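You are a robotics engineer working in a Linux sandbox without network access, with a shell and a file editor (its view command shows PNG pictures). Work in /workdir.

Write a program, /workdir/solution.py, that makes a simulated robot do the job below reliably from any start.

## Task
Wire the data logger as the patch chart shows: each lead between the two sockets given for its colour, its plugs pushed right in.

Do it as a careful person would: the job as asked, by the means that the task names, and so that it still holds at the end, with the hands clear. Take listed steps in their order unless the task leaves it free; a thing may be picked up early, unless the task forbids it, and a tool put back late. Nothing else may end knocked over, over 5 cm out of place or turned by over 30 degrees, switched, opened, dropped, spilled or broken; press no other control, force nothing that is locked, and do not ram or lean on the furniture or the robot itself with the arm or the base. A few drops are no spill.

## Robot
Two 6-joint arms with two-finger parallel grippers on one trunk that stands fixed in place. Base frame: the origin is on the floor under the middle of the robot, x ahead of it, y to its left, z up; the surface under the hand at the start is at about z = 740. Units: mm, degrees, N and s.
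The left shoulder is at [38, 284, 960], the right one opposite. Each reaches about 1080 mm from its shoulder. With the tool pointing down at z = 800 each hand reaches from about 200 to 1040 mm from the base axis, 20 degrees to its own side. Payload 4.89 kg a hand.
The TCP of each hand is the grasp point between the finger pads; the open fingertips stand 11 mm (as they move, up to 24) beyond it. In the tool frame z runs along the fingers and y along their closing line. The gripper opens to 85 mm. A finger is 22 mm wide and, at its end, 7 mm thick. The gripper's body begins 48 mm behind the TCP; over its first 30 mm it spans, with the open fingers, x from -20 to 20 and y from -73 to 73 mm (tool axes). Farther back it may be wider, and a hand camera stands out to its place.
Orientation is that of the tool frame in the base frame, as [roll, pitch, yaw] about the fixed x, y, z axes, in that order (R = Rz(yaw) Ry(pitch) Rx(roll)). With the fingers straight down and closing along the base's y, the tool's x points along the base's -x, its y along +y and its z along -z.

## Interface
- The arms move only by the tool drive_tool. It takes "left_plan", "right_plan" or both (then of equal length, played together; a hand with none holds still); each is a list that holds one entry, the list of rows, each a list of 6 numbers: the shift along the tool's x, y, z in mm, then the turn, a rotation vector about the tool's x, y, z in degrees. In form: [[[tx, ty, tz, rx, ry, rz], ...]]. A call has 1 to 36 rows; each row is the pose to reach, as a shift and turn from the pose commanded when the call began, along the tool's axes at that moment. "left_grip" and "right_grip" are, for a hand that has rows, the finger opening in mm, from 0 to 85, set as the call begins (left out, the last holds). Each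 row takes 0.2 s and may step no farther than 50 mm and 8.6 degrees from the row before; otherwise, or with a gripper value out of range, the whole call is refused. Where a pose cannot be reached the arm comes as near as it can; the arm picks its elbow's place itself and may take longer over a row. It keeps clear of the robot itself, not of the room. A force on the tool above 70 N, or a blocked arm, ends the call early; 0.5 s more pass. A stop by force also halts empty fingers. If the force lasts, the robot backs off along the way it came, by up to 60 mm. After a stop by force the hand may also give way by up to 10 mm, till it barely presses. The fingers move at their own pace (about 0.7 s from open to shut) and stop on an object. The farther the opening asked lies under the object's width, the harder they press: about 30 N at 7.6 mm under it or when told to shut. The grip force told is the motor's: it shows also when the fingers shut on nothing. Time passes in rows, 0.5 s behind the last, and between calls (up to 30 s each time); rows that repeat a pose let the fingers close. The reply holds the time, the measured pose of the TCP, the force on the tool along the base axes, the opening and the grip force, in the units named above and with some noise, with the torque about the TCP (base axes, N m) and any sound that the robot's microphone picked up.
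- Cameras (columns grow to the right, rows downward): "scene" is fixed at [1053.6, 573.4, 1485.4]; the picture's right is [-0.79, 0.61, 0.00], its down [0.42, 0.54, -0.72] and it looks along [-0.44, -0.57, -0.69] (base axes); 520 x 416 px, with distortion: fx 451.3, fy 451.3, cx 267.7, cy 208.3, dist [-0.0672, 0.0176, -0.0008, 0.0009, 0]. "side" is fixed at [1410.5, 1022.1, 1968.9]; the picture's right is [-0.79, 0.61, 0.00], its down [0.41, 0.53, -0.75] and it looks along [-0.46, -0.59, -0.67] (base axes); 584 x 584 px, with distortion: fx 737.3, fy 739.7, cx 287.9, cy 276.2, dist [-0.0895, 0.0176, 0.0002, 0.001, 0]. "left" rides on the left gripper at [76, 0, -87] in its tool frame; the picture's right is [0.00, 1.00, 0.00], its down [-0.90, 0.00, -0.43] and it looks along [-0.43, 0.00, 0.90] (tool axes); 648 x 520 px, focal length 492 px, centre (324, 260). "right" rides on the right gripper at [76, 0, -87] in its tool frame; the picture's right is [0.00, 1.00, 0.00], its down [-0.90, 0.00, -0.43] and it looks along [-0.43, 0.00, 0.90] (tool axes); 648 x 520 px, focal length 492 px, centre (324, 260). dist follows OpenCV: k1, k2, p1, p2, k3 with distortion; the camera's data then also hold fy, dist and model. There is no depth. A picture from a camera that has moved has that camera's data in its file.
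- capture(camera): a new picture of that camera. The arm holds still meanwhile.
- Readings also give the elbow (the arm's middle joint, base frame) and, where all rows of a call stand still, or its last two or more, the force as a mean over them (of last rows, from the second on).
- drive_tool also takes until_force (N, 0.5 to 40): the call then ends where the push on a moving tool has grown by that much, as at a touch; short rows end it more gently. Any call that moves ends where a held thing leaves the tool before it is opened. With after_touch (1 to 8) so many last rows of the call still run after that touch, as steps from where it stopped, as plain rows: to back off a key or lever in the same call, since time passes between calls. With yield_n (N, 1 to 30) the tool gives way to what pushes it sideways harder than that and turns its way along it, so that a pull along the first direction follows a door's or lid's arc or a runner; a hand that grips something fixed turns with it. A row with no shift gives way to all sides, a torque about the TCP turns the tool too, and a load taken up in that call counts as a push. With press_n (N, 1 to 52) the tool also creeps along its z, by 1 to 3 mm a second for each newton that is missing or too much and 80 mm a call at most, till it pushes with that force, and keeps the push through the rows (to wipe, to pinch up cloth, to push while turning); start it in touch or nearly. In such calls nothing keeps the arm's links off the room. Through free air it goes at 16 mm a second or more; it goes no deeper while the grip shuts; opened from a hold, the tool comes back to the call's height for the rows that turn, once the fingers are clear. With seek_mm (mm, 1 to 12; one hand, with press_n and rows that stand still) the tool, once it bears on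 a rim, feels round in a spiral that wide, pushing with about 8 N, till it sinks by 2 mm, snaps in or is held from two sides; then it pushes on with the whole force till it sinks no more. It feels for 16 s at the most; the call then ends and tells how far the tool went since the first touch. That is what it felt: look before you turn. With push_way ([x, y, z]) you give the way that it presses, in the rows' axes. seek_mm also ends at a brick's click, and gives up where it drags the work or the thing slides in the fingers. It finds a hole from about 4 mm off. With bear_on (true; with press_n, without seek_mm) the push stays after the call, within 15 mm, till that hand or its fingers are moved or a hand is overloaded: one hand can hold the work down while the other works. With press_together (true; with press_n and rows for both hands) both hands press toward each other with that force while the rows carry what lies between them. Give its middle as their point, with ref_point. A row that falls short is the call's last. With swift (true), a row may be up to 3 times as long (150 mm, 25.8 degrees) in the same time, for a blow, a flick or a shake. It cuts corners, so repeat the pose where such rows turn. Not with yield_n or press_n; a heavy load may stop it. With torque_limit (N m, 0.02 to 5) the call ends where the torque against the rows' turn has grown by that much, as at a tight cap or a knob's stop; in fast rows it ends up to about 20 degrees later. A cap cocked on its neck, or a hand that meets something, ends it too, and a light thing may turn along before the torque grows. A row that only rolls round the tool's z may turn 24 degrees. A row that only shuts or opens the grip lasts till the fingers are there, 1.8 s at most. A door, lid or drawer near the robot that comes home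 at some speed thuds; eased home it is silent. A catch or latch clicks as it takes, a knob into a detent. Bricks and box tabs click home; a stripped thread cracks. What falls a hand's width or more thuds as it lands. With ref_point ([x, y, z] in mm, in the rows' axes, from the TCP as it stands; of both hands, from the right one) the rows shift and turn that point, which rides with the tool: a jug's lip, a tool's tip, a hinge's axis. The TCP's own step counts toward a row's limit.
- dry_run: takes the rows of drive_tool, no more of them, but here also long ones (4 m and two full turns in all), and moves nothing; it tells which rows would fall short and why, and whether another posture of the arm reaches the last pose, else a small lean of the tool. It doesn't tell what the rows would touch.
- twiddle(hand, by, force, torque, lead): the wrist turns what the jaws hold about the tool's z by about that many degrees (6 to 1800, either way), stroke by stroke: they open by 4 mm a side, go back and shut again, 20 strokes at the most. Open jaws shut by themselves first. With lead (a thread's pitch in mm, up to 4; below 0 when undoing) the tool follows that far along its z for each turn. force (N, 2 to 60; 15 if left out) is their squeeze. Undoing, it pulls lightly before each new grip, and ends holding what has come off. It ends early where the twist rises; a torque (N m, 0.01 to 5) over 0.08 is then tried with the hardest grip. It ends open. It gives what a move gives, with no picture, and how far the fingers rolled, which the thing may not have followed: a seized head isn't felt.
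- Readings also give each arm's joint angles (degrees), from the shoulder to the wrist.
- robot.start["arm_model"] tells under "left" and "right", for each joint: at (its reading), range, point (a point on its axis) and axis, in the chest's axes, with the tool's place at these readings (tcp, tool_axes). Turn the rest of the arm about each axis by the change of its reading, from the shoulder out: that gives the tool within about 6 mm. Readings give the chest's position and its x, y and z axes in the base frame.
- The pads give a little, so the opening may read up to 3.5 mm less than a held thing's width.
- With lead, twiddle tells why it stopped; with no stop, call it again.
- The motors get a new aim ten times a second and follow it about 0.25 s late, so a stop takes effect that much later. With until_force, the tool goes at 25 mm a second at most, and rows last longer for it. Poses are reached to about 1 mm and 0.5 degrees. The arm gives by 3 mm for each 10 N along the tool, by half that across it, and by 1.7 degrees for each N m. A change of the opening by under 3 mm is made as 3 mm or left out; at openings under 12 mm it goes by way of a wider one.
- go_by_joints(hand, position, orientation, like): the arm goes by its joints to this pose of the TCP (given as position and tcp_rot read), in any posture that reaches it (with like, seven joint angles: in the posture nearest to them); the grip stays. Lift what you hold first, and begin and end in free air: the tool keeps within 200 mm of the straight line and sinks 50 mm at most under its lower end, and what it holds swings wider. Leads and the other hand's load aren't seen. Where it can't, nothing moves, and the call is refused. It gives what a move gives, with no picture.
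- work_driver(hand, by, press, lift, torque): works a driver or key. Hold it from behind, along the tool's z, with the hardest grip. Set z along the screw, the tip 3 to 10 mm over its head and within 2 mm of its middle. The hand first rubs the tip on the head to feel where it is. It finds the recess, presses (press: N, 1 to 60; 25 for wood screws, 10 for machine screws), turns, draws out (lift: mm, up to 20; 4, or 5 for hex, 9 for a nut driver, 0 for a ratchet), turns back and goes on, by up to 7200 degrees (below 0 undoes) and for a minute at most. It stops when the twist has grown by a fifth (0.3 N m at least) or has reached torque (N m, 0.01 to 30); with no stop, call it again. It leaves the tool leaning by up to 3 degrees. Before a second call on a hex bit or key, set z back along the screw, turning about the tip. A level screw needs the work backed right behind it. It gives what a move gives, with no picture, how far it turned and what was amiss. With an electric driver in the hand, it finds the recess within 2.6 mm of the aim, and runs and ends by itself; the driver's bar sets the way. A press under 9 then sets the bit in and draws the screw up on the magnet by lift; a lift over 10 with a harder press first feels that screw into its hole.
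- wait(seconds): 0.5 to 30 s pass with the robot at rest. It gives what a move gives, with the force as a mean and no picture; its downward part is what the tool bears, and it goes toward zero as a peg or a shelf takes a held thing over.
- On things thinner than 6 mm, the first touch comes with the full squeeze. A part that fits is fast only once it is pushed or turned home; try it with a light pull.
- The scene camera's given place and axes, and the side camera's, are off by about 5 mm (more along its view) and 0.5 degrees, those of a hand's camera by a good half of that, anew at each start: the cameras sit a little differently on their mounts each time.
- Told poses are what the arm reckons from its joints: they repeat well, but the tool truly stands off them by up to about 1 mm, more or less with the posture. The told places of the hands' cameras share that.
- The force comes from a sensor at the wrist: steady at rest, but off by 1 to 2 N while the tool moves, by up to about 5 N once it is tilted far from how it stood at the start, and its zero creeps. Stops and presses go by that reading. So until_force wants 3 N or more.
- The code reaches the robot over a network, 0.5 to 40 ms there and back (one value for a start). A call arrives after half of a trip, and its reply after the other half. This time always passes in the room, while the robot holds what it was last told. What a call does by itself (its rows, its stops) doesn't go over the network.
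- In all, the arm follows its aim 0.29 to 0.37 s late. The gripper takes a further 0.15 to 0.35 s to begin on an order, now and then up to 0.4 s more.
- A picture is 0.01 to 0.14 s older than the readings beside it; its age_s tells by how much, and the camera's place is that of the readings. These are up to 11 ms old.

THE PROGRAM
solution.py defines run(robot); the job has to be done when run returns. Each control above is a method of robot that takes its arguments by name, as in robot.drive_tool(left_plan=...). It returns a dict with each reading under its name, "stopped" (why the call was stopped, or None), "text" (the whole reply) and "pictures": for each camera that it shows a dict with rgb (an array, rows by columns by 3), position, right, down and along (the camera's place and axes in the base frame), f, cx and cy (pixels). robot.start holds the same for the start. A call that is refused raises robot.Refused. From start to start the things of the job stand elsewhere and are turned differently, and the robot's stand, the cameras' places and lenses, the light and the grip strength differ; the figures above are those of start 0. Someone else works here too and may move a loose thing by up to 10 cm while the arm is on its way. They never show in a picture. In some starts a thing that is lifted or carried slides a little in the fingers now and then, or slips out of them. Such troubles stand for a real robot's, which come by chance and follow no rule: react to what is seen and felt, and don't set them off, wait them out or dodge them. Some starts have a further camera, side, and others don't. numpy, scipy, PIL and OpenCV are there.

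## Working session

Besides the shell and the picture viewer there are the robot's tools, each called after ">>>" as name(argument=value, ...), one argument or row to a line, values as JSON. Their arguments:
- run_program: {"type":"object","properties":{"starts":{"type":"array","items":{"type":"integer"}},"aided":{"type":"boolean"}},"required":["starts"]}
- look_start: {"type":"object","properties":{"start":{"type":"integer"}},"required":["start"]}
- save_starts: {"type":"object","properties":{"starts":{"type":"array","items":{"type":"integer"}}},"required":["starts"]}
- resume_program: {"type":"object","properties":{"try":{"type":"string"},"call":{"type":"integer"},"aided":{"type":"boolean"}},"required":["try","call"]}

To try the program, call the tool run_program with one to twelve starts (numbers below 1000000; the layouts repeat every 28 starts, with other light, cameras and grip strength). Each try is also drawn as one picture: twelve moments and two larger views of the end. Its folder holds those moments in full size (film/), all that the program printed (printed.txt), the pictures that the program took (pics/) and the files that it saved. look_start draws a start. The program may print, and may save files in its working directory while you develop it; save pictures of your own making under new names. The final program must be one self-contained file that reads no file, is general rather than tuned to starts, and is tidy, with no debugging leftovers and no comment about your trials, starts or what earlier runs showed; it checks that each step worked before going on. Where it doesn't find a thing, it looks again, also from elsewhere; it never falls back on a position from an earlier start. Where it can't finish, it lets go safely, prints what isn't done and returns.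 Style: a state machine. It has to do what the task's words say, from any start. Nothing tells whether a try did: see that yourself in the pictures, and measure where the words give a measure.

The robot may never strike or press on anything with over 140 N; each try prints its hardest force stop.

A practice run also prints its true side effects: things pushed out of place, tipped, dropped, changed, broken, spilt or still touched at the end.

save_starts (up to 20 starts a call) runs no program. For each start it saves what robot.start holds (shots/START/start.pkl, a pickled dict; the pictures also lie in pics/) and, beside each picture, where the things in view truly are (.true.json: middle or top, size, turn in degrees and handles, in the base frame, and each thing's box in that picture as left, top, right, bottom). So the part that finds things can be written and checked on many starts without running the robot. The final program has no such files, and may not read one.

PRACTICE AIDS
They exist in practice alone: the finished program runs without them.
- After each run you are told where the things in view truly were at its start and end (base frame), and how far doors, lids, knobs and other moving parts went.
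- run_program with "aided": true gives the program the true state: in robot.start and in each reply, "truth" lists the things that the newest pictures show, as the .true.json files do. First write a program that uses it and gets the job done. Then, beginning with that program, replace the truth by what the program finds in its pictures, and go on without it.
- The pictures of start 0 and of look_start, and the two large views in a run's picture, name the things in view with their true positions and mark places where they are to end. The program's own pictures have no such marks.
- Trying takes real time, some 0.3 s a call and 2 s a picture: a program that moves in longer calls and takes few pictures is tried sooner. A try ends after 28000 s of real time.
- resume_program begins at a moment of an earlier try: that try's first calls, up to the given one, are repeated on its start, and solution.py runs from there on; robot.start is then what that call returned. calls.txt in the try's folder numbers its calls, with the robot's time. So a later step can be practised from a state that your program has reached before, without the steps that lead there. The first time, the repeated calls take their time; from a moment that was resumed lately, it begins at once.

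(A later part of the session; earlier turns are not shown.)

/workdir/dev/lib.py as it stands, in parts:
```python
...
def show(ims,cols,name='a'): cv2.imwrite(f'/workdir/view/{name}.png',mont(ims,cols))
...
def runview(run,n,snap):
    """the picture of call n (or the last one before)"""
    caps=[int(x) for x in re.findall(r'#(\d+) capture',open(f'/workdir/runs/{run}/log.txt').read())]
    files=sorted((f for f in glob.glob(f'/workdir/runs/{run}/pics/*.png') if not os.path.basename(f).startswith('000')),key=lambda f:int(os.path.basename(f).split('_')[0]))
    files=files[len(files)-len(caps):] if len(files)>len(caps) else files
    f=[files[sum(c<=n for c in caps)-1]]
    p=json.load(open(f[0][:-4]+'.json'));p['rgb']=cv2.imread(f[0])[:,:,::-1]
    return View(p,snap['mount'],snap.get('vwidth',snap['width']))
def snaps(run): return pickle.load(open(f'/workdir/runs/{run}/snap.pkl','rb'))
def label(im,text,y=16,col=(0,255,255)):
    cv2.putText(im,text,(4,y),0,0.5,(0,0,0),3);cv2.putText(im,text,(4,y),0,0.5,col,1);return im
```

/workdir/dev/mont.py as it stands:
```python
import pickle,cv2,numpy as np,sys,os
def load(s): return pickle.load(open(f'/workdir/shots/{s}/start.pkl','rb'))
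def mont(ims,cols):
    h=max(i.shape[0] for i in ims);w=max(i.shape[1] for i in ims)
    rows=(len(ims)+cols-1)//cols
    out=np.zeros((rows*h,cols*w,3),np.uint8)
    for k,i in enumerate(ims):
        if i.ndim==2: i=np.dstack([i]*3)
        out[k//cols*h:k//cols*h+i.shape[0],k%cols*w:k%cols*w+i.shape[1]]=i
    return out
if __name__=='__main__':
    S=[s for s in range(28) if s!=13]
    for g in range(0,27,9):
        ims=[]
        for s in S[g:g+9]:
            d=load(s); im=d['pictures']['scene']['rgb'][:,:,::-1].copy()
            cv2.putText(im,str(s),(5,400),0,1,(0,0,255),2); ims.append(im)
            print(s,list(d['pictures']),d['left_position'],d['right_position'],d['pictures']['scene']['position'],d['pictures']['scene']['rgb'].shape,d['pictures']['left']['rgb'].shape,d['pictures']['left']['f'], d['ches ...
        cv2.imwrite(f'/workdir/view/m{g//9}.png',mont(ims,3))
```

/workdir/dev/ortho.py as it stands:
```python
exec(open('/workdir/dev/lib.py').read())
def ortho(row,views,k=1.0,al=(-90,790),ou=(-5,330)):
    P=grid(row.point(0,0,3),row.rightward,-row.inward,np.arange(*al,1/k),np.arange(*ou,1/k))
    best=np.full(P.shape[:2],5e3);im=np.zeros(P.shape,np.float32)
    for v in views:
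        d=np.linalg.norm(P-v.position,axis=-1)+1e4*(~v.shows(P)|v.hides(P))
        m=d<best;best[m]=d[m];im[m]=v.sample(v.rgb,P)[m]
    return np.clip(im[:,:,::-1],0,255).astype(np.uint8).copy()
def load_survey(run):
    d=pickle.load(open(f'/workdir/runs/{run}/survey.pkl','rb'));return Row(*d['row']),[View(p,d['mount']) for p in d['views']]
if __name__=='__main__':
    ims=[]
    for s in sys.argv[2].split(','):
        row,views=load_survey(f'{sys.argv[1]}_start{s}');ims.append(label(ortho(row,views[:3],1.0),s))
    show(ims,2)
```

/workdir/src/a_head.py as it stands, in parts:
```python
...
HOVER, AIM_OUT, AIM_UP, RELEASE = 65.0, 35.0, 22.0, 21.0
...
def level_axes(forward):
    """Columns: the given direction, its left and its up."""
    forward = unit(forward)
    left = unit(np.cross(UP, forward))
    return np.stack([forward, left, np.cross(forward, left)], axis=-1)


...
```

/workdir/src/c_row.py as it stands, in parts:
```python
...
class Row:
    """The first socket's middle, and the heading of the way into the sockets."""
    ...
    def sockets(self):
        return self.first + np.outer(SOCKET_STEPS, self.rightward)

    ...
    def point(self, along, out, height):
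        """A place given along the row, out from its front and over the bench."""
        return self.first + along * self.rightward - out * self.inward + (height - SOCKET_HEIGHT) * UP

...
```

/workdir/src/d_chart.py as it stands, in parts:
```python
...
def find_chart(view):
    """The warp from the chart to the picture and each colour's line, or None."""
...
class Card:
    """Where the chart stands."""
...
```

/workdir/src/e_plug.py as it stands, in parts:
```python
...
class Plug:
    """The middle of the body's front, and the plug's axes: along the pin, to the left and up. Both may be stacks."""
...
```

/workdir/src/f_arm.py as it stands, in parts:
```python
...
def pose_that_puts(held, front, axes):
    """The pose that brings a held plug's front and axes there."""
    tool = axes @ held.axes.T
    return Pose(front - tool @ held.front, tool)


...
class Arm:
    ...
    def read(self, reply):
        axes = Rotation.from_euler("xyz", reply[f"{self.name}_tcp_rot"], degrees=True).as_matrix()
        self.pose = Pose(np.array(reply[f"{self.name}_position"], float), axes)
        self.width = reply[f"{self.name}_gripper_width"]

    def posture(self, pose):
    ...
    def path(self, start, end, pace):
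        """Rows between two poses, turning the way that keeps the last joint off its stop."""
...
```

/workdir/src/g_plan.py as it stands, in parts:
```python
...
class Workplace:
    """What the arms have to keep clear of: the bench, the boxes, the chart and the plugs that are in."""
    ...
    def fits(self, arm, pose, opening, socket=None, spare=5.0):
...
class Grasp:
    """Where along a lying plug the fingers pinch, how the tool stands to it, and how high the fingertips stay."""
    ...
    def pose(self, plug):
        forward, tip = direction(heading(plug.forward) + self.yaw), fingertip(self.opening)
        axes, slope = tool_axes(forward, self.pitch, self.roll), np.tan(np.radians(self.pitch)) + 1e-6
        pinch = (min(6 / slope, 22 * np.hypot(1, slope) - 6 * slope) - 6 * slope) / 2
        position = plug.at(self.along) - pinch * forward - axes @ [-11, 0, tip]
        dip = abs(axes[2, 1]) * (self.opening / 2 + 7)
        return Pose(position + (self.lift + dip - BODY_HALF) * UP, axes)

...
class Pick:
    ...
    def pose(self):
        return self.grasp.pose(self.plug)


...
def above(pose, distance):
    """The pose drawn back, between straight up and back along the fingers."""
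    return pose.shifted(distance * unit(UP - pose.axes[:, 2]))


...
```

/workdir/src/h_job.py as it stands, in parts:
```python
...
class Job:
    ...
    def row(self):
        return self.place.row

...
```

```bash
cd /workdir; python dev/ortho.py 014 0,4,7,15,16,20; cat dev/lib.py dev/fake.py; ls runs/016_start1 runs/016_start1/film | head -40 | tr '\n' ' '
```

```text
import glob,pickle,time,json,sys
sys.path.insert(0,'/workdir/dev')
from mont import mont,load
for _f in sorted(glob.glob('/workdir/src/*.py')): exec(compile(open(_f).read(),_f,'exec'))
np.set_printoptions(precision=2,suppress=True,linewidth=200)
def bgr(v): return np.clip(v.rgb[:,:,::-1],0,255).astype(np.uint8).copy()
def truth(s): return [t for t in json.load(open(f'/workdir/shots/{s}/pics/000_scene.true.json'))['things'] if 'plug' in t['name']]
def survey(s):
    f,y,m=pickle.load(open('/workdir/dev/cal006.pkl','rb'))[s]
    return Row(f,y),[View(p,m) for p in pickle.load(open(f'/workdir/runs/006_start{s}/pics.pkl','rb'))]
def draw(im,plug,view,col=(255,0,255),text=None,k=1):
    px,n=outline(plug,view)
    for p in px: cv2.circle(im,tuple(np.round((p+0.5)*k-0.5).astype(int)),1,col,-1)
    if text: cv2.putText(im,text,tuple((view.project(plug.at(-50))*k).astype(int)),0,0.45,(0,0,0),3);cv2.putText(im,text,tuple((view.project(plug.at(-50))*k).astype(int)),0,0.45,(255,255,255),1)
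def show(ims,cols,name='a'): cv2.imwrite(f'/workdir/view/{name}.png',mont(ims,cols))
import os,re
def runview(run,n,snap):
    """the picture of call n (or the last one before)"""
    caps=[int(x) for x in re.findall(r'#(\d+) capture',open(f'/workdir/runs/{run}/log.txt').read())]
    files=sorted((f for f in glob.glob(f'/workdir/runs/{run}/pics/*.png') if not os.path.basename(f).startswith('000')),key=lambda f:int(os.path.basename(f).split('_')[0]))
    files=files[len(files)-len(caps):] if len(files)>len(caps) else files
    f=[files[sum(c<=n for c in caps)-1]]
    p=json.load(open(f[0][:-4]+'.json'));p['rgb']=cv2.imread(f[0])[:,:,::-1]
    return View(p,snap['mount'],snap.get('vwidth',snap['width']))
def snaps(run): return pickle.load(open(f'/workdir/runs/{run}/snap.pkl','rb'))
def label(im,text,y=16,col=(0,255,255)):
    cv2.putText(im,text,(4,y),0,0.5,(0,0,0),3);cv2.putText(im,text,(4,y),0,0.5,col,1);return im
# replays a run's first pictures through the program to catch plain coding errors
import sys,pickle,os,numpy as np
os.chdir('/tmp');exec(open('/workdir/solution.py').read())
s=int(sys.argv[1]);pics=pickle.load(open(f'/workdir/runs/008_start{s}/pics.pkl','rb'))[0]
class Rb:
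    Refused=Exception
    def __init__(z):
        z.start=pickle.load(open(f'/workdir/shots/{s}/start.pkl','rb'));z.o={k:v for k,v in z.start.items() if k!='pictures'};z.k=0
    def drive_tool(z,**k):
        h='left' if 'left_plan' in k else 'right';rows=np.array(k[h+'_plan'][0]);assert 1<=len(rows)<=36
        d=np.diff(np.vstack([np.zeros(6),rows]),axis=0);assert np.linalg.norm(d[:,:3],axis=1).max()<=50
        Rs=Rotation.from_rotvec(np.vstack([np.zeros(3),rows[:,3:]]),degrees=True);assert np.degrees((Rs[:-1].inv()*Rs[1:]).magnitude()).max()<=8.6
        R=Rotation.from_euler('xyz',z.o[h+'_tcp_rot'],degrees=True)
        z.o[h+'_position']=list(np.array(z.o[h+'_position'])+R.apply(rows[-1,:3]));z.o[h+'_tcp_rot']=list((R*Rs[-1]).as_euler('xyz',degrees=True))
        if h+'_grip' in k: z.o[h+'_gripper_width']=k[h+'_grip'] or 14.
        z.o['time']+=0.2*len(rows)+.5
        return dict(z.o,stopped=None,text='')
    def capture(z,camera):
        z.k+=1
        if z.k>int(sys.argv[2]): raise SystemExit(open('/tmp/trace.txt').read())
        return dict(pictures={camera:pics[z.k-1] if z.k<=6 else pics[2]})
run(Rb())
runs/016_start1: calls.txt film film.png log.txt pics printed.txt snap.pkl solution.py trace.txt  runs/016_start1/film: 00_0s.png 01_58s.png 02_106s.png 03_173s.png 04_267s.png 05_428s.png 06_702s.png 07_867s.png 08_1080s.png 09_1336s.png 10_1648s.png 11_1972s.png 
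```

View /workdir/view/a.png

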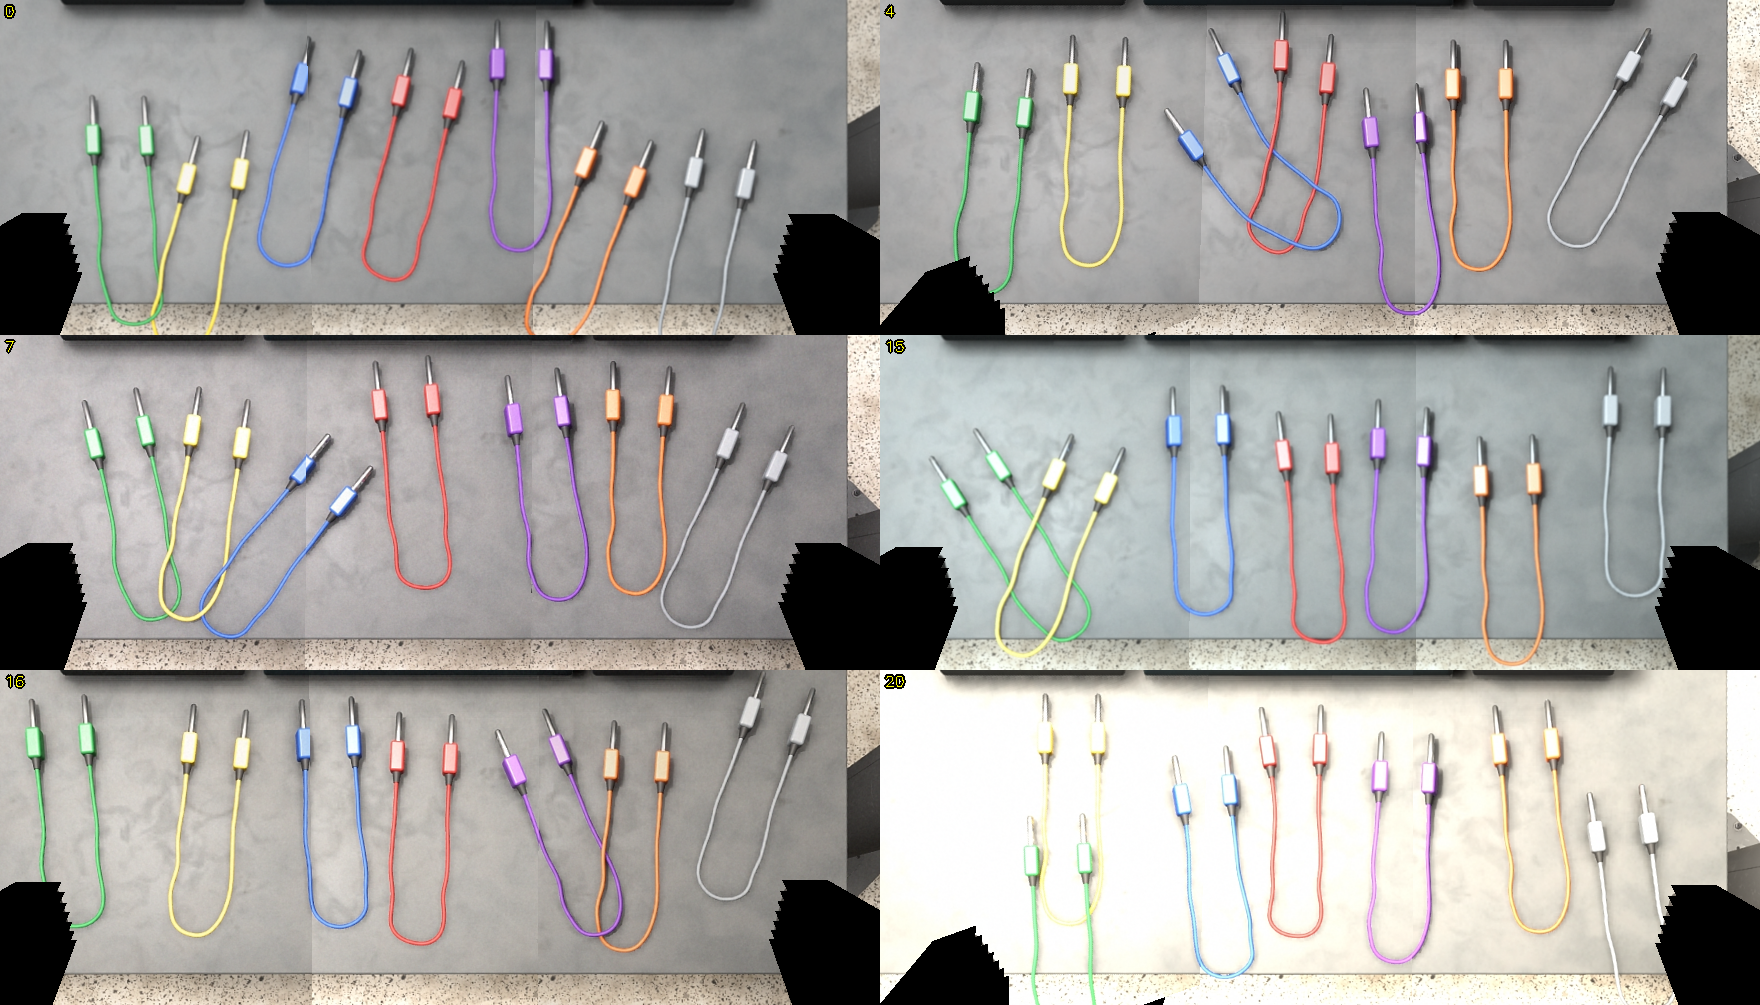

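```bash
cd /workdir; cat > dev/endortho.py <<'E'
# python dev/endortho.py RUN s1,s2: the bench at the inspection
exec(open('/workdir/dev/ortho.py').read().split("if __name__")[0])
ims=[]
for st in sys.argv[2].split(','):
    run=f'{sys.argv[1]}_start{st}';S=snaps(run);caps=[int(x) for x in re.findall(r'#(\d+) capture',open(f'/workdir/runs/{run}/log.txt').read())]
    g=lambda n:next((s for s in S if s['n']>=n),S[-1])
    ns=[n for n in caps if g(n)['state']=='inspect'][-4:] or caps[-4:]
    ims.append(label(ortho(Row(*S[-1]['row']),[runview(run,n,dict(g(n),vwidth=85)) for n in ns],1.0),st))
show(ims,2)
E
python dev/endortho.py 016 1,6,11,14,18,19; cut -c1-170 runs/016_start6/trace.txt | uniq
```

```text
find read surv 
#19 6~ blue(262,51,1): stud rest l(-21,30,0,0,1.3)>(263,212,0) appr grip 14.0 lift shif put_ 
#38 3~ blue(210,52,2): stud rest l(-21,30,0,0,1.3)>(178,212,0) appr grip 14.0 lift shif put_ 
#57 4~ yellow(139,107,-19): stud rest l(-21,30,0,0,1.3)>(129,212,0) appr grip 14.0 lift shif put_ 
#76 1~ yellow(89,89,-18): stud rest l(-21,30,15,0,1.3)>(77,212,0) appr grip 14.0 lift shif put_ 
#95 7~ green(13,121,-24): stud rest l(-21,40,30,0,1.3)>(24,213,15) appr grip 14.0 lift shif put_ 
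#114 5 red(359,61,10): stud l(-21,30,0,0,1.3) appr grip 14.0 lift draw land red(208,100,0) carr aim ente push chec -0.0 surv 
#154 0 red(201,49,-8): stud l(-21,30,0,0,1.3) appr grip 14.0 lift carr aim ente push chec -0.1 surv 
#181 1 yellow(79,212,-2): stud l(-21,30,0,0,1.3) appr grip 14.0 lift carr aim ente push chec -0.1 
#204 4 yellow(152,208,-20): stud l(-21,22,0,0,5.0) appr grip 14.0 lift carr aim ente push chec 0.1 surv 
#231 2 green(-36,101,-15): stud rest l(-21,30,30,14,1.3)>(3,135,35) appr grip 14.4 lift shif put_ 
#250 2 green(13,131,5): stud l(-21,30,0,0,1.3) appr grip 14.0 lift draw land green(232,160,0) carr aim ente push chec 0.1 surv 
#294 7 green(249,185,-42): stud l(-21,30,0,0,1.3) appr grip 14.0 lift carr aim ente push chec -0.1 surv 
#323 6 blue(283,208,-17): stud l(-21,30,0,0,1.3) appr grip 14.0 lift draw land blue(160,205,0) carr aim ente push chec -0.0 surv 
#364 3 blue(141,205,62): stud l(-21,30,0,0,1.3) appr grip 14.0 lift carr aim ente push chec 0.1 surv 
#391 12~ orange(562,80,-32): stud rest l(-21,30,0,0,1.3)>(546,212,0) appr grip 14.0 lift shif put_ 
#410 8~ orange(516,56,-31): stud rest l(-21,30,-15,0,1.3)>(599,247,-65) appr grip 14.0 lift shif put_ 
#429 11~ purple(470,80,-13): stud rest l(-21,30,0,0,1.3)>(375,212,0) appr grip 14.0 lift shif put_ 
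#448 9 grey(653,100,17): stud l(-21,15,0,0,1.3) appr grip 14.0 lift carr aim ente push chec 0.1 
#471 13 grey(702,85,17): stud l(-21,30,-15,0,1.3) appr grip 14.0 lift carr aim ente push chec -0.1 surv 
#496 12 orange(601,262,-88): stud l(-21,30,-15,0,1.3) appr grip 14.0 lift draw land orange(360,100,0) carr aim ente push chec -0.3 surv 
#534 8 orange(373,91,22): stud l(-21,30,15,0,1.3) appr grip 14.0 lift carr aim ente push chec 0.1 surv 
#561 10 purple(445,260,74): stud l(-21,22,-15,0,1.3) appr grip 14.0 lift draw land purple(528,205,0) carr aim ente push chec 0.1 surv 
#598 11 purple(557,223,-89): stud l(-21,30,0,0,1.3) appr grip 14.0 lift carr aim ente push chec -0.2 insp fini
```

View /workdir/view/a.png

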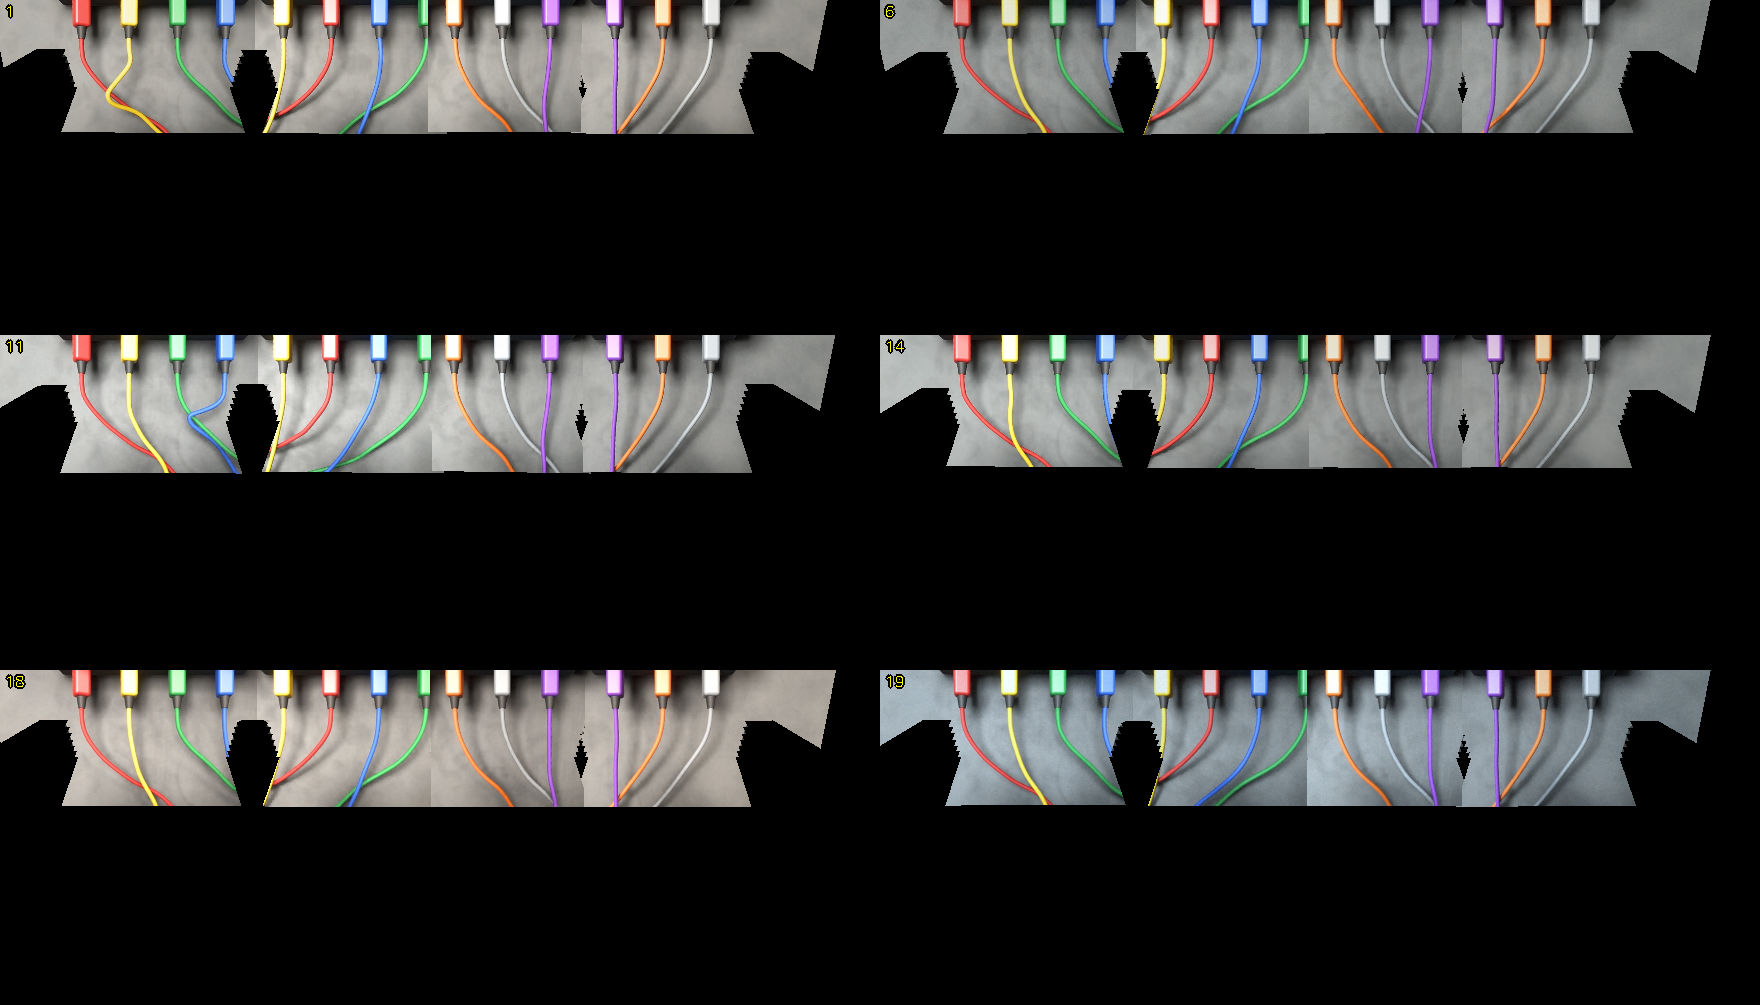

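```bash
cd /workdir; for s in 4 7 20; do echo == $s; cut -c1-150 runs/016_start$s/trace.txt | uniq | grep -E "^#[0-9]+ (0|1|2|3) " | head -14; done; cat dev/t_right.py | head -40
```

```text
== 4
#210 0 red(220,49,-20): stud l(-21,22,0,0,1.3) appr grip 14.0 lift carr aim ente push chec 8.4 rese push chec -0.2 surv 
#299 1 yellow(277,96,-79): stud l(-21,22,-15,0,1.3) appr grip 14.0 lift carr aim ente push chec -0.8 surv 
#334 2 green(64,231,22): stud l(-21,30,0,0,1.3) appr grip 14.0 lift carr aim ente push chec -0.1 
#442 3 blue(167,191,69): stud l(-21,30,-15,0,1.3) appr grip 14.0 lift carr aim ente push chec 0.1 surv 
== 7
#147 0 red(289,53,6): stud l(-21,22,0,0,1.3) appr grip 14.1 lift carr aim ente push chec -0.6 
#426 1 yellow(92,180,62): stud rest l(-12,22,-15,0,1.3)>(141,75,35) appr grip 14.1 lift shif put_ 
#445 1 yellow(141,75,30): stud l(-21,15,-30,0,5.0) appr grip 14.1 lift carr aim ente push chec -0.6 surv 
#482 2 green(47,236,58): stud l(-21,30,0,0,1.3) appr grip 14.1 lift draw land green(248,100,0) carr aim ente push chec -0.1 surv 
#609 3 blue(181,248,114): stud rest l(-21,30,-155,0,1.3)>(208,212,0) appr grip 14.1 lift shif
== 20
#132 0 red(296,63,8): stud l(-21,22,-15,0,1.3) appr grip 14.0 lift carr aim ente push chec 1.8 rese push chec -0.0 
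#263 1 yellow(266,122,-64): stud l(-21,15,-15,0,1.3) appr grip 14.0 lift carr aim ente push chec 0.5 surv 
#296 2 green(46,226,89): stud l(-21,30,-30,0,1.3) appr grip 14.0 lift carr aim ente push chec -0.2 
#456 3 blue(282,218,-2): stud l(-21,30,0,0,1.3) appr grip 14.0 lift carr aim ente push chec -0.2 
#861 2 green(186,161,107): stud rest l(-21,15,-155,0,5.0)>(207,213,15) appr grip 14.0 lift shif put_ 
#879 2 green(214,165,109): stud rest l(-80,8,180,0,0.2)>(242,212,0) appr grip 2.5 lift shif put_ sear sear sear 
#936 2 green(278,272,-25): stud sear 
#950 2 green(277,273,-24): stud sear sear insp fini
from lib import *
class R: start={"chest position":[0,0,960],"left_tcp_rot":[0,0,0],"right_tcp_rot":[0,0,0],"left_position":[0,0,0],"right_position":[0,0,0],"left_wrist_force":[0,0,0],"right_wrist_force":[0,0,0],"left_gripper_width":0,"right_gripper_width":0}
run='010_start4'; S=snaps(run)
sn=[s for s in S if s['state']=='read_wiring'][0]
row=Row(*sn['row'])
caps=[int(x) for x in re.findall(r'#(\d+) capture',open(f'/workdir/runs/{run}/log.txt').read())]
v=runview(run,caps[1],sn); ch=find_chart(v); card=Card(v,ch[0])
place=Workplace(row)
arm=Arm(R,sys.argv[1])
for socket in (0,1):
  print('socket',socket)
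  for pitch in (15,20,25,30,40):
    held=Grasp(-21,pitch).held(Plug(np.zeros(3),np.eye(3)))
    for roll in (0,10,20,25,30,35,40,45,50,55):
        axes=level_axes(row.inward)@turn([1,0,0],roll);o=[]
        for out,h in ((0,0),(33,0),(65,22)):
            p=pose_that_puts(held,row.sockets[socket]-out*row.inward+h*UP,axes);po=arm.posture(p)
            links=np.linspace(po.joints[:-1],po.joints[1:],30); d=card.distance(links).min(axis=0)
            o.append((po.spare,po.joints[2,2],d[0],d[1],place.fits(arm,p,21 if out==0 else 14,socket,spare=-1000)))
        if o[0][0]>-5: print(pitch,roll,'spare',[round(float(x[0])) for x in o],'wrist z',round(o[0][1]),'card',round(o[0][2]),round(o[0][3]),[bool(x[4]) for x in o])
```

```bash
cd /workdir; cat > dev/t_far.py <<'E'
from lib import *
class R: start={"chest position":[0,0,960],"left_tcp_rot":[0,0,0],"right_tcp_rot":[0,0,0],"left_position":[0,0,0],"right_position":[0,0,0],"left_gripper_width":0,"right_gripper_width":0}
def setup(run):
    S=snaps(run);sn=[s for s in S if s['state']=='read_wiring'][0];row=Row(*sn['row'])
    caps=[int(x) for x in re.findall(r'#(\d+) capture',open(f'/workdir/runs/{run}/log.txt').read())]
    v=runview(run,caps[1],sn); ch=find_chart(v); place=Workplace(row);place.card=Card(v,ch[0]);return place
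if __name__=='__main__':
  for run in sys.argv[1].split(','):
    place=setup(run);row=place.row;print(run,row)
    for socket,seated in ((0,set()),(0,{1}),(1,set()),(1,{0}),(2,{1,3})):
      place.seated=seated
      for name in ('left','right'):
        arm=Arm(R,name);o=[]
        for along,pitch in itertools.product((-21,-25),(8,15,22,30,40,50,60)):
            held=Grasp(along,pitch).held(Plug(np.zeros(3),np.eye(3)));rolls=np.arange(-10,70,1.)
            axes=level_axes(row.inward)@Rotation.from_euler('x',rolls[:,None],degrees=True).as_matrix();good=True;sp=np.inf
            for out in (0,33):
                p=pose_that_puts(held,row.sockets[socket]-out*row.inward,axes);good=good&place.fits(arm,p,21 if out==0 else 14,socket,spare=-30);sp=np.minimum(sp,arm.posture(p).spare)
            if np.any(good):
                i=np.where(good,sp,-99).argmax();o.append(f"{along}/{pitch}:r{rolls[i]:.0f} s{sp[i]:.0f}")
        print(socket,seated,name,*o)
E
python dev/t_far.py 016_start4,016_start0 | cut -c1-300
```

```text
016_start4 Row(first=array([1027.73, -188.39,  772.82]), yaw=np.float64(-90.02842799642951))
0 set() left
0 set() right -21/15:r47 s38 -21/22:r46 s22 -21/30:r45 s1 -21/40:r44 s-28 -25/15:r47 s36 -25/22:r46 s20 -25/30:r45 s-1 -25/40:r44 s-30
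0 {1} left
0 {1} right -21/15:r34 s15 -21/22:r34 s1 -25/15:r35 s16 -25/22:r35 s2
1 set() left -21/8:r49 s-26 -21/15:r55 s-12 -21/22:r55 s-6 -21/30:r53 s-4 -21/40:r48 s-9 -21/50:r40 s-25 -25/8:r49 s-24 -25/15:r55 s-10 -25/22:r55 s-4 -25/30:r53 s-2 -25/40:r48 s-7 -25/50:r40 s-23
1 set() right -21/8:r26 s45 -21/15:r47 s77 -21/22:r46 s60 -21/30:r45 s39 -21/40:r44 s10 -21/50:r45 s-18 -25/8:r31 s58 -25/15:r47 s75 -25/22:r46 s58 -25/30:r45 s37 -25/40:r45 s9 -25/50:r46 s-19
1 {0} left -21/8:r49 s-26 -21/15:r55 s-12 -21/22:r55 s-6 -21/30:r53 s-4 -21/40:r48 s-9 -21/50:r40 s-25 -25/8:r49 s-24 -25/15:r55 s-10 -25/22:r55 s-4 -25/30:r53 s-2 -25/40:r48 s-7 -25/50:r40 s-23
1 {0} right -21/8:r26 s45 -21/15:r47 s77 -21/22:r46 s60 -21/30:r45 s39 -21/40:r44 s10 -21/50:r45 s-18 -25/8:r31 s58 -25/15:r47 s75 -25/22:r46 s58 -25/30:r45 s37 -25/40:r45 s9 -25/50:r46 s-19
2 {1, 3} left -21/8:r34 s-13 -21/15:r34 s1 -21/22:r34 s9 -21/30:r34 s15 -21/40:r35 s17 -21/50:r35 s9 -21/60:r26 s-14 -25/8:r34 s-10 -25/15:r35 s5 -25/22:r35 s13 -25/30:r35 s18 -25/40:r35 s19 -25/50:r35 s11 -25/60:r26 s-12
2 {1, 3} right -21/8:r29 s93 -21/15:r34 s93 -21/22:r34 s78 -21/30:r34 s59 -21/40:r35 s34 -21/50:r35 s5 -21/60:r35 s-30 -25/8:r34 s105 -25/15:r35 s94 -25/22:r35 s79 -25/30:r35 s59 -25/40:r35 s32 -25/50:r35 s3
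016_start0 Row(first=array([978.68, -86.88, 771.91]), yaw=np.float64(-89.93684635519313))
0 set() left -21/8:r49 s36 -21/15:r56 s49 -21/22:r55 s53 -21/30:r53 s53 -21/40:r48 s44 -21/50:r41 s26 -21/60:r29 s0 -25/8:r49 s38 -25/15:r56 s51 -25/22:r55 s55 -25/30:r53 s54 -25/40:r48 s46 -25/50:r41 s28 -25/60:r30 s2
0 set() right -21/30:r46 s-2 -25/30:r46 s-4
0 {1} left -21/8:r34 s14 -21/15:r34 s24 -21/22:r34 s30 -21/30:r34 s34 -21/40:r35 s33 -21/50:r35 s22 -21/60:r29 s0 -25/8:r34 s16 -25/15:r35 s28 -25/22:r35 s34 -25/30:r35 s37 -25/40:r35 s34 -25/50:r35 s24 -25/60:r30 s2
0 {1} right
1 set() left -21/8:r49 s72 -21/15:r55 s84 -21/22:r55 s89 -21/30:r53 s90 -21/40:r48 s82 -21/50:r41 s65 -21/60:r29 s39 -25/8:r49 s74 -25/15:r55 s87 -25/22:r55 s91 -25/30:r53 s92 -25/40:r48 s84 -25/50:r41 s67 -25/60:r29 s41
1 set() right -21/15:r47 s74 -21/22:r47 s57 -21/30:r47 s35 -21/40:r47 s6 -21/50:r50 s-23 -25/15:r48 s73 -25/22:r47 s55 -25/30:r47 s33 -25/40:r48 s4 -25/50:r50 s-25
1 {0} left -21/8:r49 s72 -21/15:r55 s84 -21/22:r55 s89 -21/30:r53 s90 -21/40:r48 s82 -21/50:r41 s65 -21/60:r29 s39 -25/8:r49 s74 -25/15:r55 s87 -25/22:r55 s91 -25/30:r53 s92 -25/40:r48 s84 -25/50:r41 s67 -25/60:r29 s41
1 {0} right -21/15:r47 s74 -21/22:r47 s57 -21/30:r47 s35 -21/40:r47 s6 -21/50:r50 s-23 -25/15:r48 s73 -25/22:r47 s55 -25/30:r47 s33 -25/40:r48 s4 -25/50:r50 s-25
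2 {1, 3} left -21/8:r34 s86 -21/15:r34 s98 -21/22:r34 s105 -21/30:r34 s110 -21/40:r35 s110 -21/50:r35 s100 -21/60:r29 s78 -25/8:r34 s88 -25/15:r35 s102 -25/22:r35 s109 -25/30:r35 s113 -25/40:r35 s112 -25/50:r35 s102 -25/60:r29 s80
2 {1, 3} right -21/15:r34 s89 -21/22:r34 s72 -21/30:r34 s50 -21/40:r35 s22 -21/50:r35 s-13 -25/15:r35 s89 -25/22:r35 s72 -25/30:r35 s50 -25/40:r35 s19 -25/50:r35 s-15
```

```bash
cd /workdir; awk '/#210 /,/#245 /' runs/016_start4/log.txt | cut -c1-230 | tail -42
```

```text
   #218 capture
   #219 t472.7 r rows9 {'right_grip': 85.0} [697.8, -121.7, 808.7] f [-1.0, 2.2, -0.6] w 85.2 0.1
   #220 capture
   #221 t475.1 r rows8 {'right_grip': 21.0} [821.1, -102.5, 832.6] f [-0.1, 0.6, -0.4] w 21.2 0.0
   #222 capture
   [ 808.2 -139.3  747.3] ERR [0.6 0.2 0.5] yaw -0.5 tilt est -1.3 true 0 at [810.0, -134.0, 747.0]
[grip] t=475.1
   #223 t476.4 r rows2  [820.0, -108.8, 807.1] f [-0.5, 0.9, 0.0] w 21.2 0.0
   #224 t478.8 r rows9 {'until_force': 6} [817.4, -115.0, 768.3] f [1.2, 0.2, 0.7] w 21.2 0.1
   #225 t480.9 r rows4 {'right_grip': 0.0} [817.4, -115.0, 768.4] f [0.54, 0.11, -0.16] w 14.0 39.7
   #226 capture
   held [15.7  0.1 29.8] [52.9  0.7 21.9] ERR [ 0.5  0.2 -0.1] yaw -1.2 tilt est -0.1 true 0 at [810.0, -134.0, 747.0] rowshift [-0.1 -0.3  0. ]
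[lift] t=480.9
   #227 t482.2 r rows2 {'until_force': 14.0} [817.5, -114.9, 770.0] f [0.6, 0.6, -0.5] w 14.0 39.5
   #228 t484.2 r rows5 {'until_force': 14.0} [817.5, -115.1, 800.0] f [0.3, 0.9, -0.8] w 14.0 40.0
[carry] t=484.2
   #229 t487.0 r rows6 {'until_force': 14.0} [817.0, -114.7, 847.1] f [0.5, 0.7, -1.1] w 14.0 40.2
   #230 t495.8 r rows21 {'until_force': 14.0} [1013.7, -98.4, 834.8] f [-5.1, 2.1, -1.0] w 14.0 40.2
   #231 t497.6 r rows4 {'until_force': 14.0} [1012.8, -97.4, 810.4] f [-4.3, 2.8, 0.1] w 14.0 39.9
[aim] t=497.6
   #232 capture
   held [16.4  0.9 29.9] [52.6  0.  22.7] ERR [ 1.  -0.4 -0.9] yaw 0.3 tilt est -0.1 true 0 at [1027.0, -118.0, 795.0] rowshift [-1.5 -0.6 -0.1]
[enter] t=497.6
   #233 t500.3 r rows8 {'until_force': 10} [1013.6, -129.1, 789.5] f [-4.6, 2.0, -0.9] w 14.0 39.5
   #234 t501.8 r rows8 {'until_force': 9} [1013.8, -133.0, 790.2] f [-3.1, 2.8, -1.8] w 14.0 39.6 stopped in row 5 (right hand): TOUCH
   #235 t502.9 r rows2  [1013.0, -131.1, 789.8] f [-3.9, 2.3, -1.2] w 14.0 40.0
   #236 t506.4 r rows2 {'press_n': 14, 'seek_mm': 6} [1013.8, -152.5, 789.2] f [-3.35, 7.5, -1.84] w 14.0 39.6 the right tool went since the first touch: [0.3, -18.5, -0.1] stopped in row 2 (right hand): it sank and bears again, o
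   gap 10.3
[push] t=506.4
   #237 t508.8 r rows9 {'until_force': 36} [1013.4, -153.8, 789.1] f [-0.7, 5.2, -1.4] w 14.0 39.5 stopped in row 9 (right hand): TOUCH
   #238 t509.8 r rows2  [1013.4, -153.8, 789.1] f [-0.4, 4.56, -1.47] w 14.0 39.9
   #239 t511.9 r rows7  [1013.4, -154.5, 789.4] f [6.2, 35.0, -3.7] w 14.0 39.8
      SHORT by 14.3 mm 1.1 deg
   #240 t512.9 r rows2  [1013.7, -155.0, 789.3] f [-3.8, 4.5, -3.3] w 14.0 39.6
   #241 t515.1 r rows8  [1013.0, -155.6, 789.6] f [7.2, 40.6, -5.5] w 14.0 40.2
      SHORT by 18.4 mm 1.9 deg
   #242 t516.2 r rows2  [1013.1, -155.6, 789.6] f [-2.3, 3.9, -3.5] w 14.0 39.7
   gap 9.1
[check] t=516.2
   #243 t517.9 r rows4 {'right_grip': 21.0} [1012.5, -155.2, 790.5] f [-2.96, 2.72, -0.99] w 20.8 0.0
   #244 t521.0 r rows9 {'until_force': 10} [983.2, -120.2, 824.7] f [-4.6, 1.5, 0.1] w 20.8 0.1
   #245 capture
```

```bash
cd /workdir; for s in 4 7 20; do echo == $s; cut -c1-150 runs/016_start$s/trace.txt | uniq | grep -E "green" | head -9; done; cat > /tmp/t.py <<'E'
import sys;sys.path.insert(0,'/workdir/dev')
from t_far import *
for run in ('016_start4','016_start0'):
  place=setup(run);row=place.row
  for name in ('left','right'):
    arm=Arm(R,name);print(run,name)
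    for out in (50,80,110,140,170,200):
        o=[]
        for along in (-60,-30,0,30,60,90,120,200,300,360,420):
            plug=Plug(row.point(along,out,7),level_axes(row.inward));ch='.'
            for k,gs in (('D',[Grasp(-21,p,y) for p in (15,22,30,40) for y in (0,)]),('d',[Grasp(-21,p,y) for p in (15,22,30,40) for y in (-30,-15,15,30)]),('r',[Grasp(-25,p,y,14) for p in (15,22,30,40) for y in (0,30,-30)]),('R',[Grasp(-25,p,y,25) for p in (15,22,30,40) for y in (0,30,-30)])):
                if any(place.fits(arm,g.pose(plug),g.opening,spare=3.) and place.fits(arm,above(g.pose(plug),HOVER),g.opening,spare=3.) for g in gs): ch=k;break
            o.append(ch)
        print(out,*o,sep='\t')
E
python /tmp/t.py
```

```text
== 4
#114 7~ green(57,94,-6): stud rest l(-21,50,30,0,1.3)>(60,235,35) appr grip 14.0 lift shif put_ 
#133 2~ green(13,160,-7): stud rest l(-21,50,45,0,1.3)>(137,131,15) appr grip 14.0 lift shif put_ 
#152 7~ green(143,149,-16): stud rest l(-21,30,15,0,1.3)>(62,235,35) appr grip 14.0 lift shif put_ 
#334 2 green(64,231,22): stud l(-21,30,0,0,1.3) appr grip 14.0 lift carr aim ente push chec -0.1 
#356 7 green(93,205,23): stud l(-21,30,0,0,1.3) appr grip 14.0 lift carr aim ente push chec -0.1 surv 
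== 7
#95 7~ green(52,78,13): stud rest l(-21,50,15,0,1.3)>(59,231,15) appr grip 14.1 lift shif put_ 
#114 2~ green(10,161,-9): stud rest l(-21,50,45,0,1.3)>(190,212,0) appr grip 14.1 lift shif put_ 
#133 2~ green(85,185,13): stud rest l(-12,30,15,14,5.0)>(60,231,15) appr grip 0.0 let_ 
#145 2~ green(85,186,13): stud 
#304 7~ green(196,146,-27): stud rest l(-21,30,0,0,1.3)>(198,213,-15) appr grip 14.1 lift shif put_ 
#323 2~ green(56,161,26): stud sear 
#327 2~ green(56,161,26): stud rest l(16,30,20,0,1.3)>(44,235,35) appr grip 6.4 lift shif put_ 
#364 7~ green(309,184,-26): stud sear sear 
#384 7~ green(312,185,-30): stud 
== 20
#113 2~ green(63,172,-17): stud rest l(-21,30,15,14,1.3)>(38,235,35) appr grip 14.8 lift shif put_ 
#296 2 green(46,226,89): stud l(-21,30,-30,0,1.3) appr grip 14.0 lift carr aim ente push chec -0.2 
#319 7 green(66,181,96): stud 
#321 7 green(3,91,71): stud rest l(-160,20,0,0,0.2)>(96,235,35) appr grip 2.5 lift shif put_ 
#339 7 green(1,82,71): stud rest l(-25,50,-15,14,1.3)>(97,235,35) appr grip 14.0 let_ 
#351 7 green(1,81,58): stud rest l(-130,30,0,0,0.2)>(93,235,35) appr grip 2.8 lift shif put_ 
#370 7 green(14,66,62): stud rest l(-120,20,0,0,0.2)>(96,235,35) appr grip 2.5 lift shif put_ 
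#389 7 green(23,62,65): stud rest l(-150,30,0,0,0.2)>(97,235,35) appr grip 3.2 lift shif put_ 
#407 7 green(141,202,12): stud sear 
016_start4 left
50	.	.	.	.	r	d	d	D	D	D	D
80	.	.	.	R	d	d	D	D	D	D	D
110	.	.	.	r	d	d	D	D	D	D	D
140	.	.	R	r	d	d	D	D	D	D	D
170	.	.	r	d	d	D	D	D	D	D	D
200	.	R	r	d	d	D	D	D	D	D	D
016_start4 right
50	.	.	R	r	r	d	d	D	D	D	D
80	.	.	R	R	r	r	d	D	D	D	D
110	.	.	.	R	r	r	d	D	D	D	D
140	.	.	.	R	R	r	r	D	D	D	D
170	.	.	.	.	R	r	r	d	D	D	D
200	.	.	.	.	R	R	r	d	D	D	D
016_start0 left
50	R	r	d	d	D	D	D	D	D	D	D
80	r	d	d	D	D	D	D	D	D	D	D
110	r	d	d	D	D	D	D	D	D	D	D
140	r	d	d	D	D	D	D	D	D	D	D
170	r	d	d	D	D	D	D	D	D	D	D
200	d	d	d	D	D	D	D	D	D	D	D
016_start0 right
50	.	.	.	r	r	r	d	D	D	D	D
80	.	.	.	R	r	r	d	D	D	D	D
110	.	.	.	R	r	r	r	D	D	D	D
140	.	.	.	R	R	r	r	d	D	D	D
170	.	.	.	.	R	R	r	d	D	D	D
200	.	.	.	.	.	R	r	r	D	D	D
```

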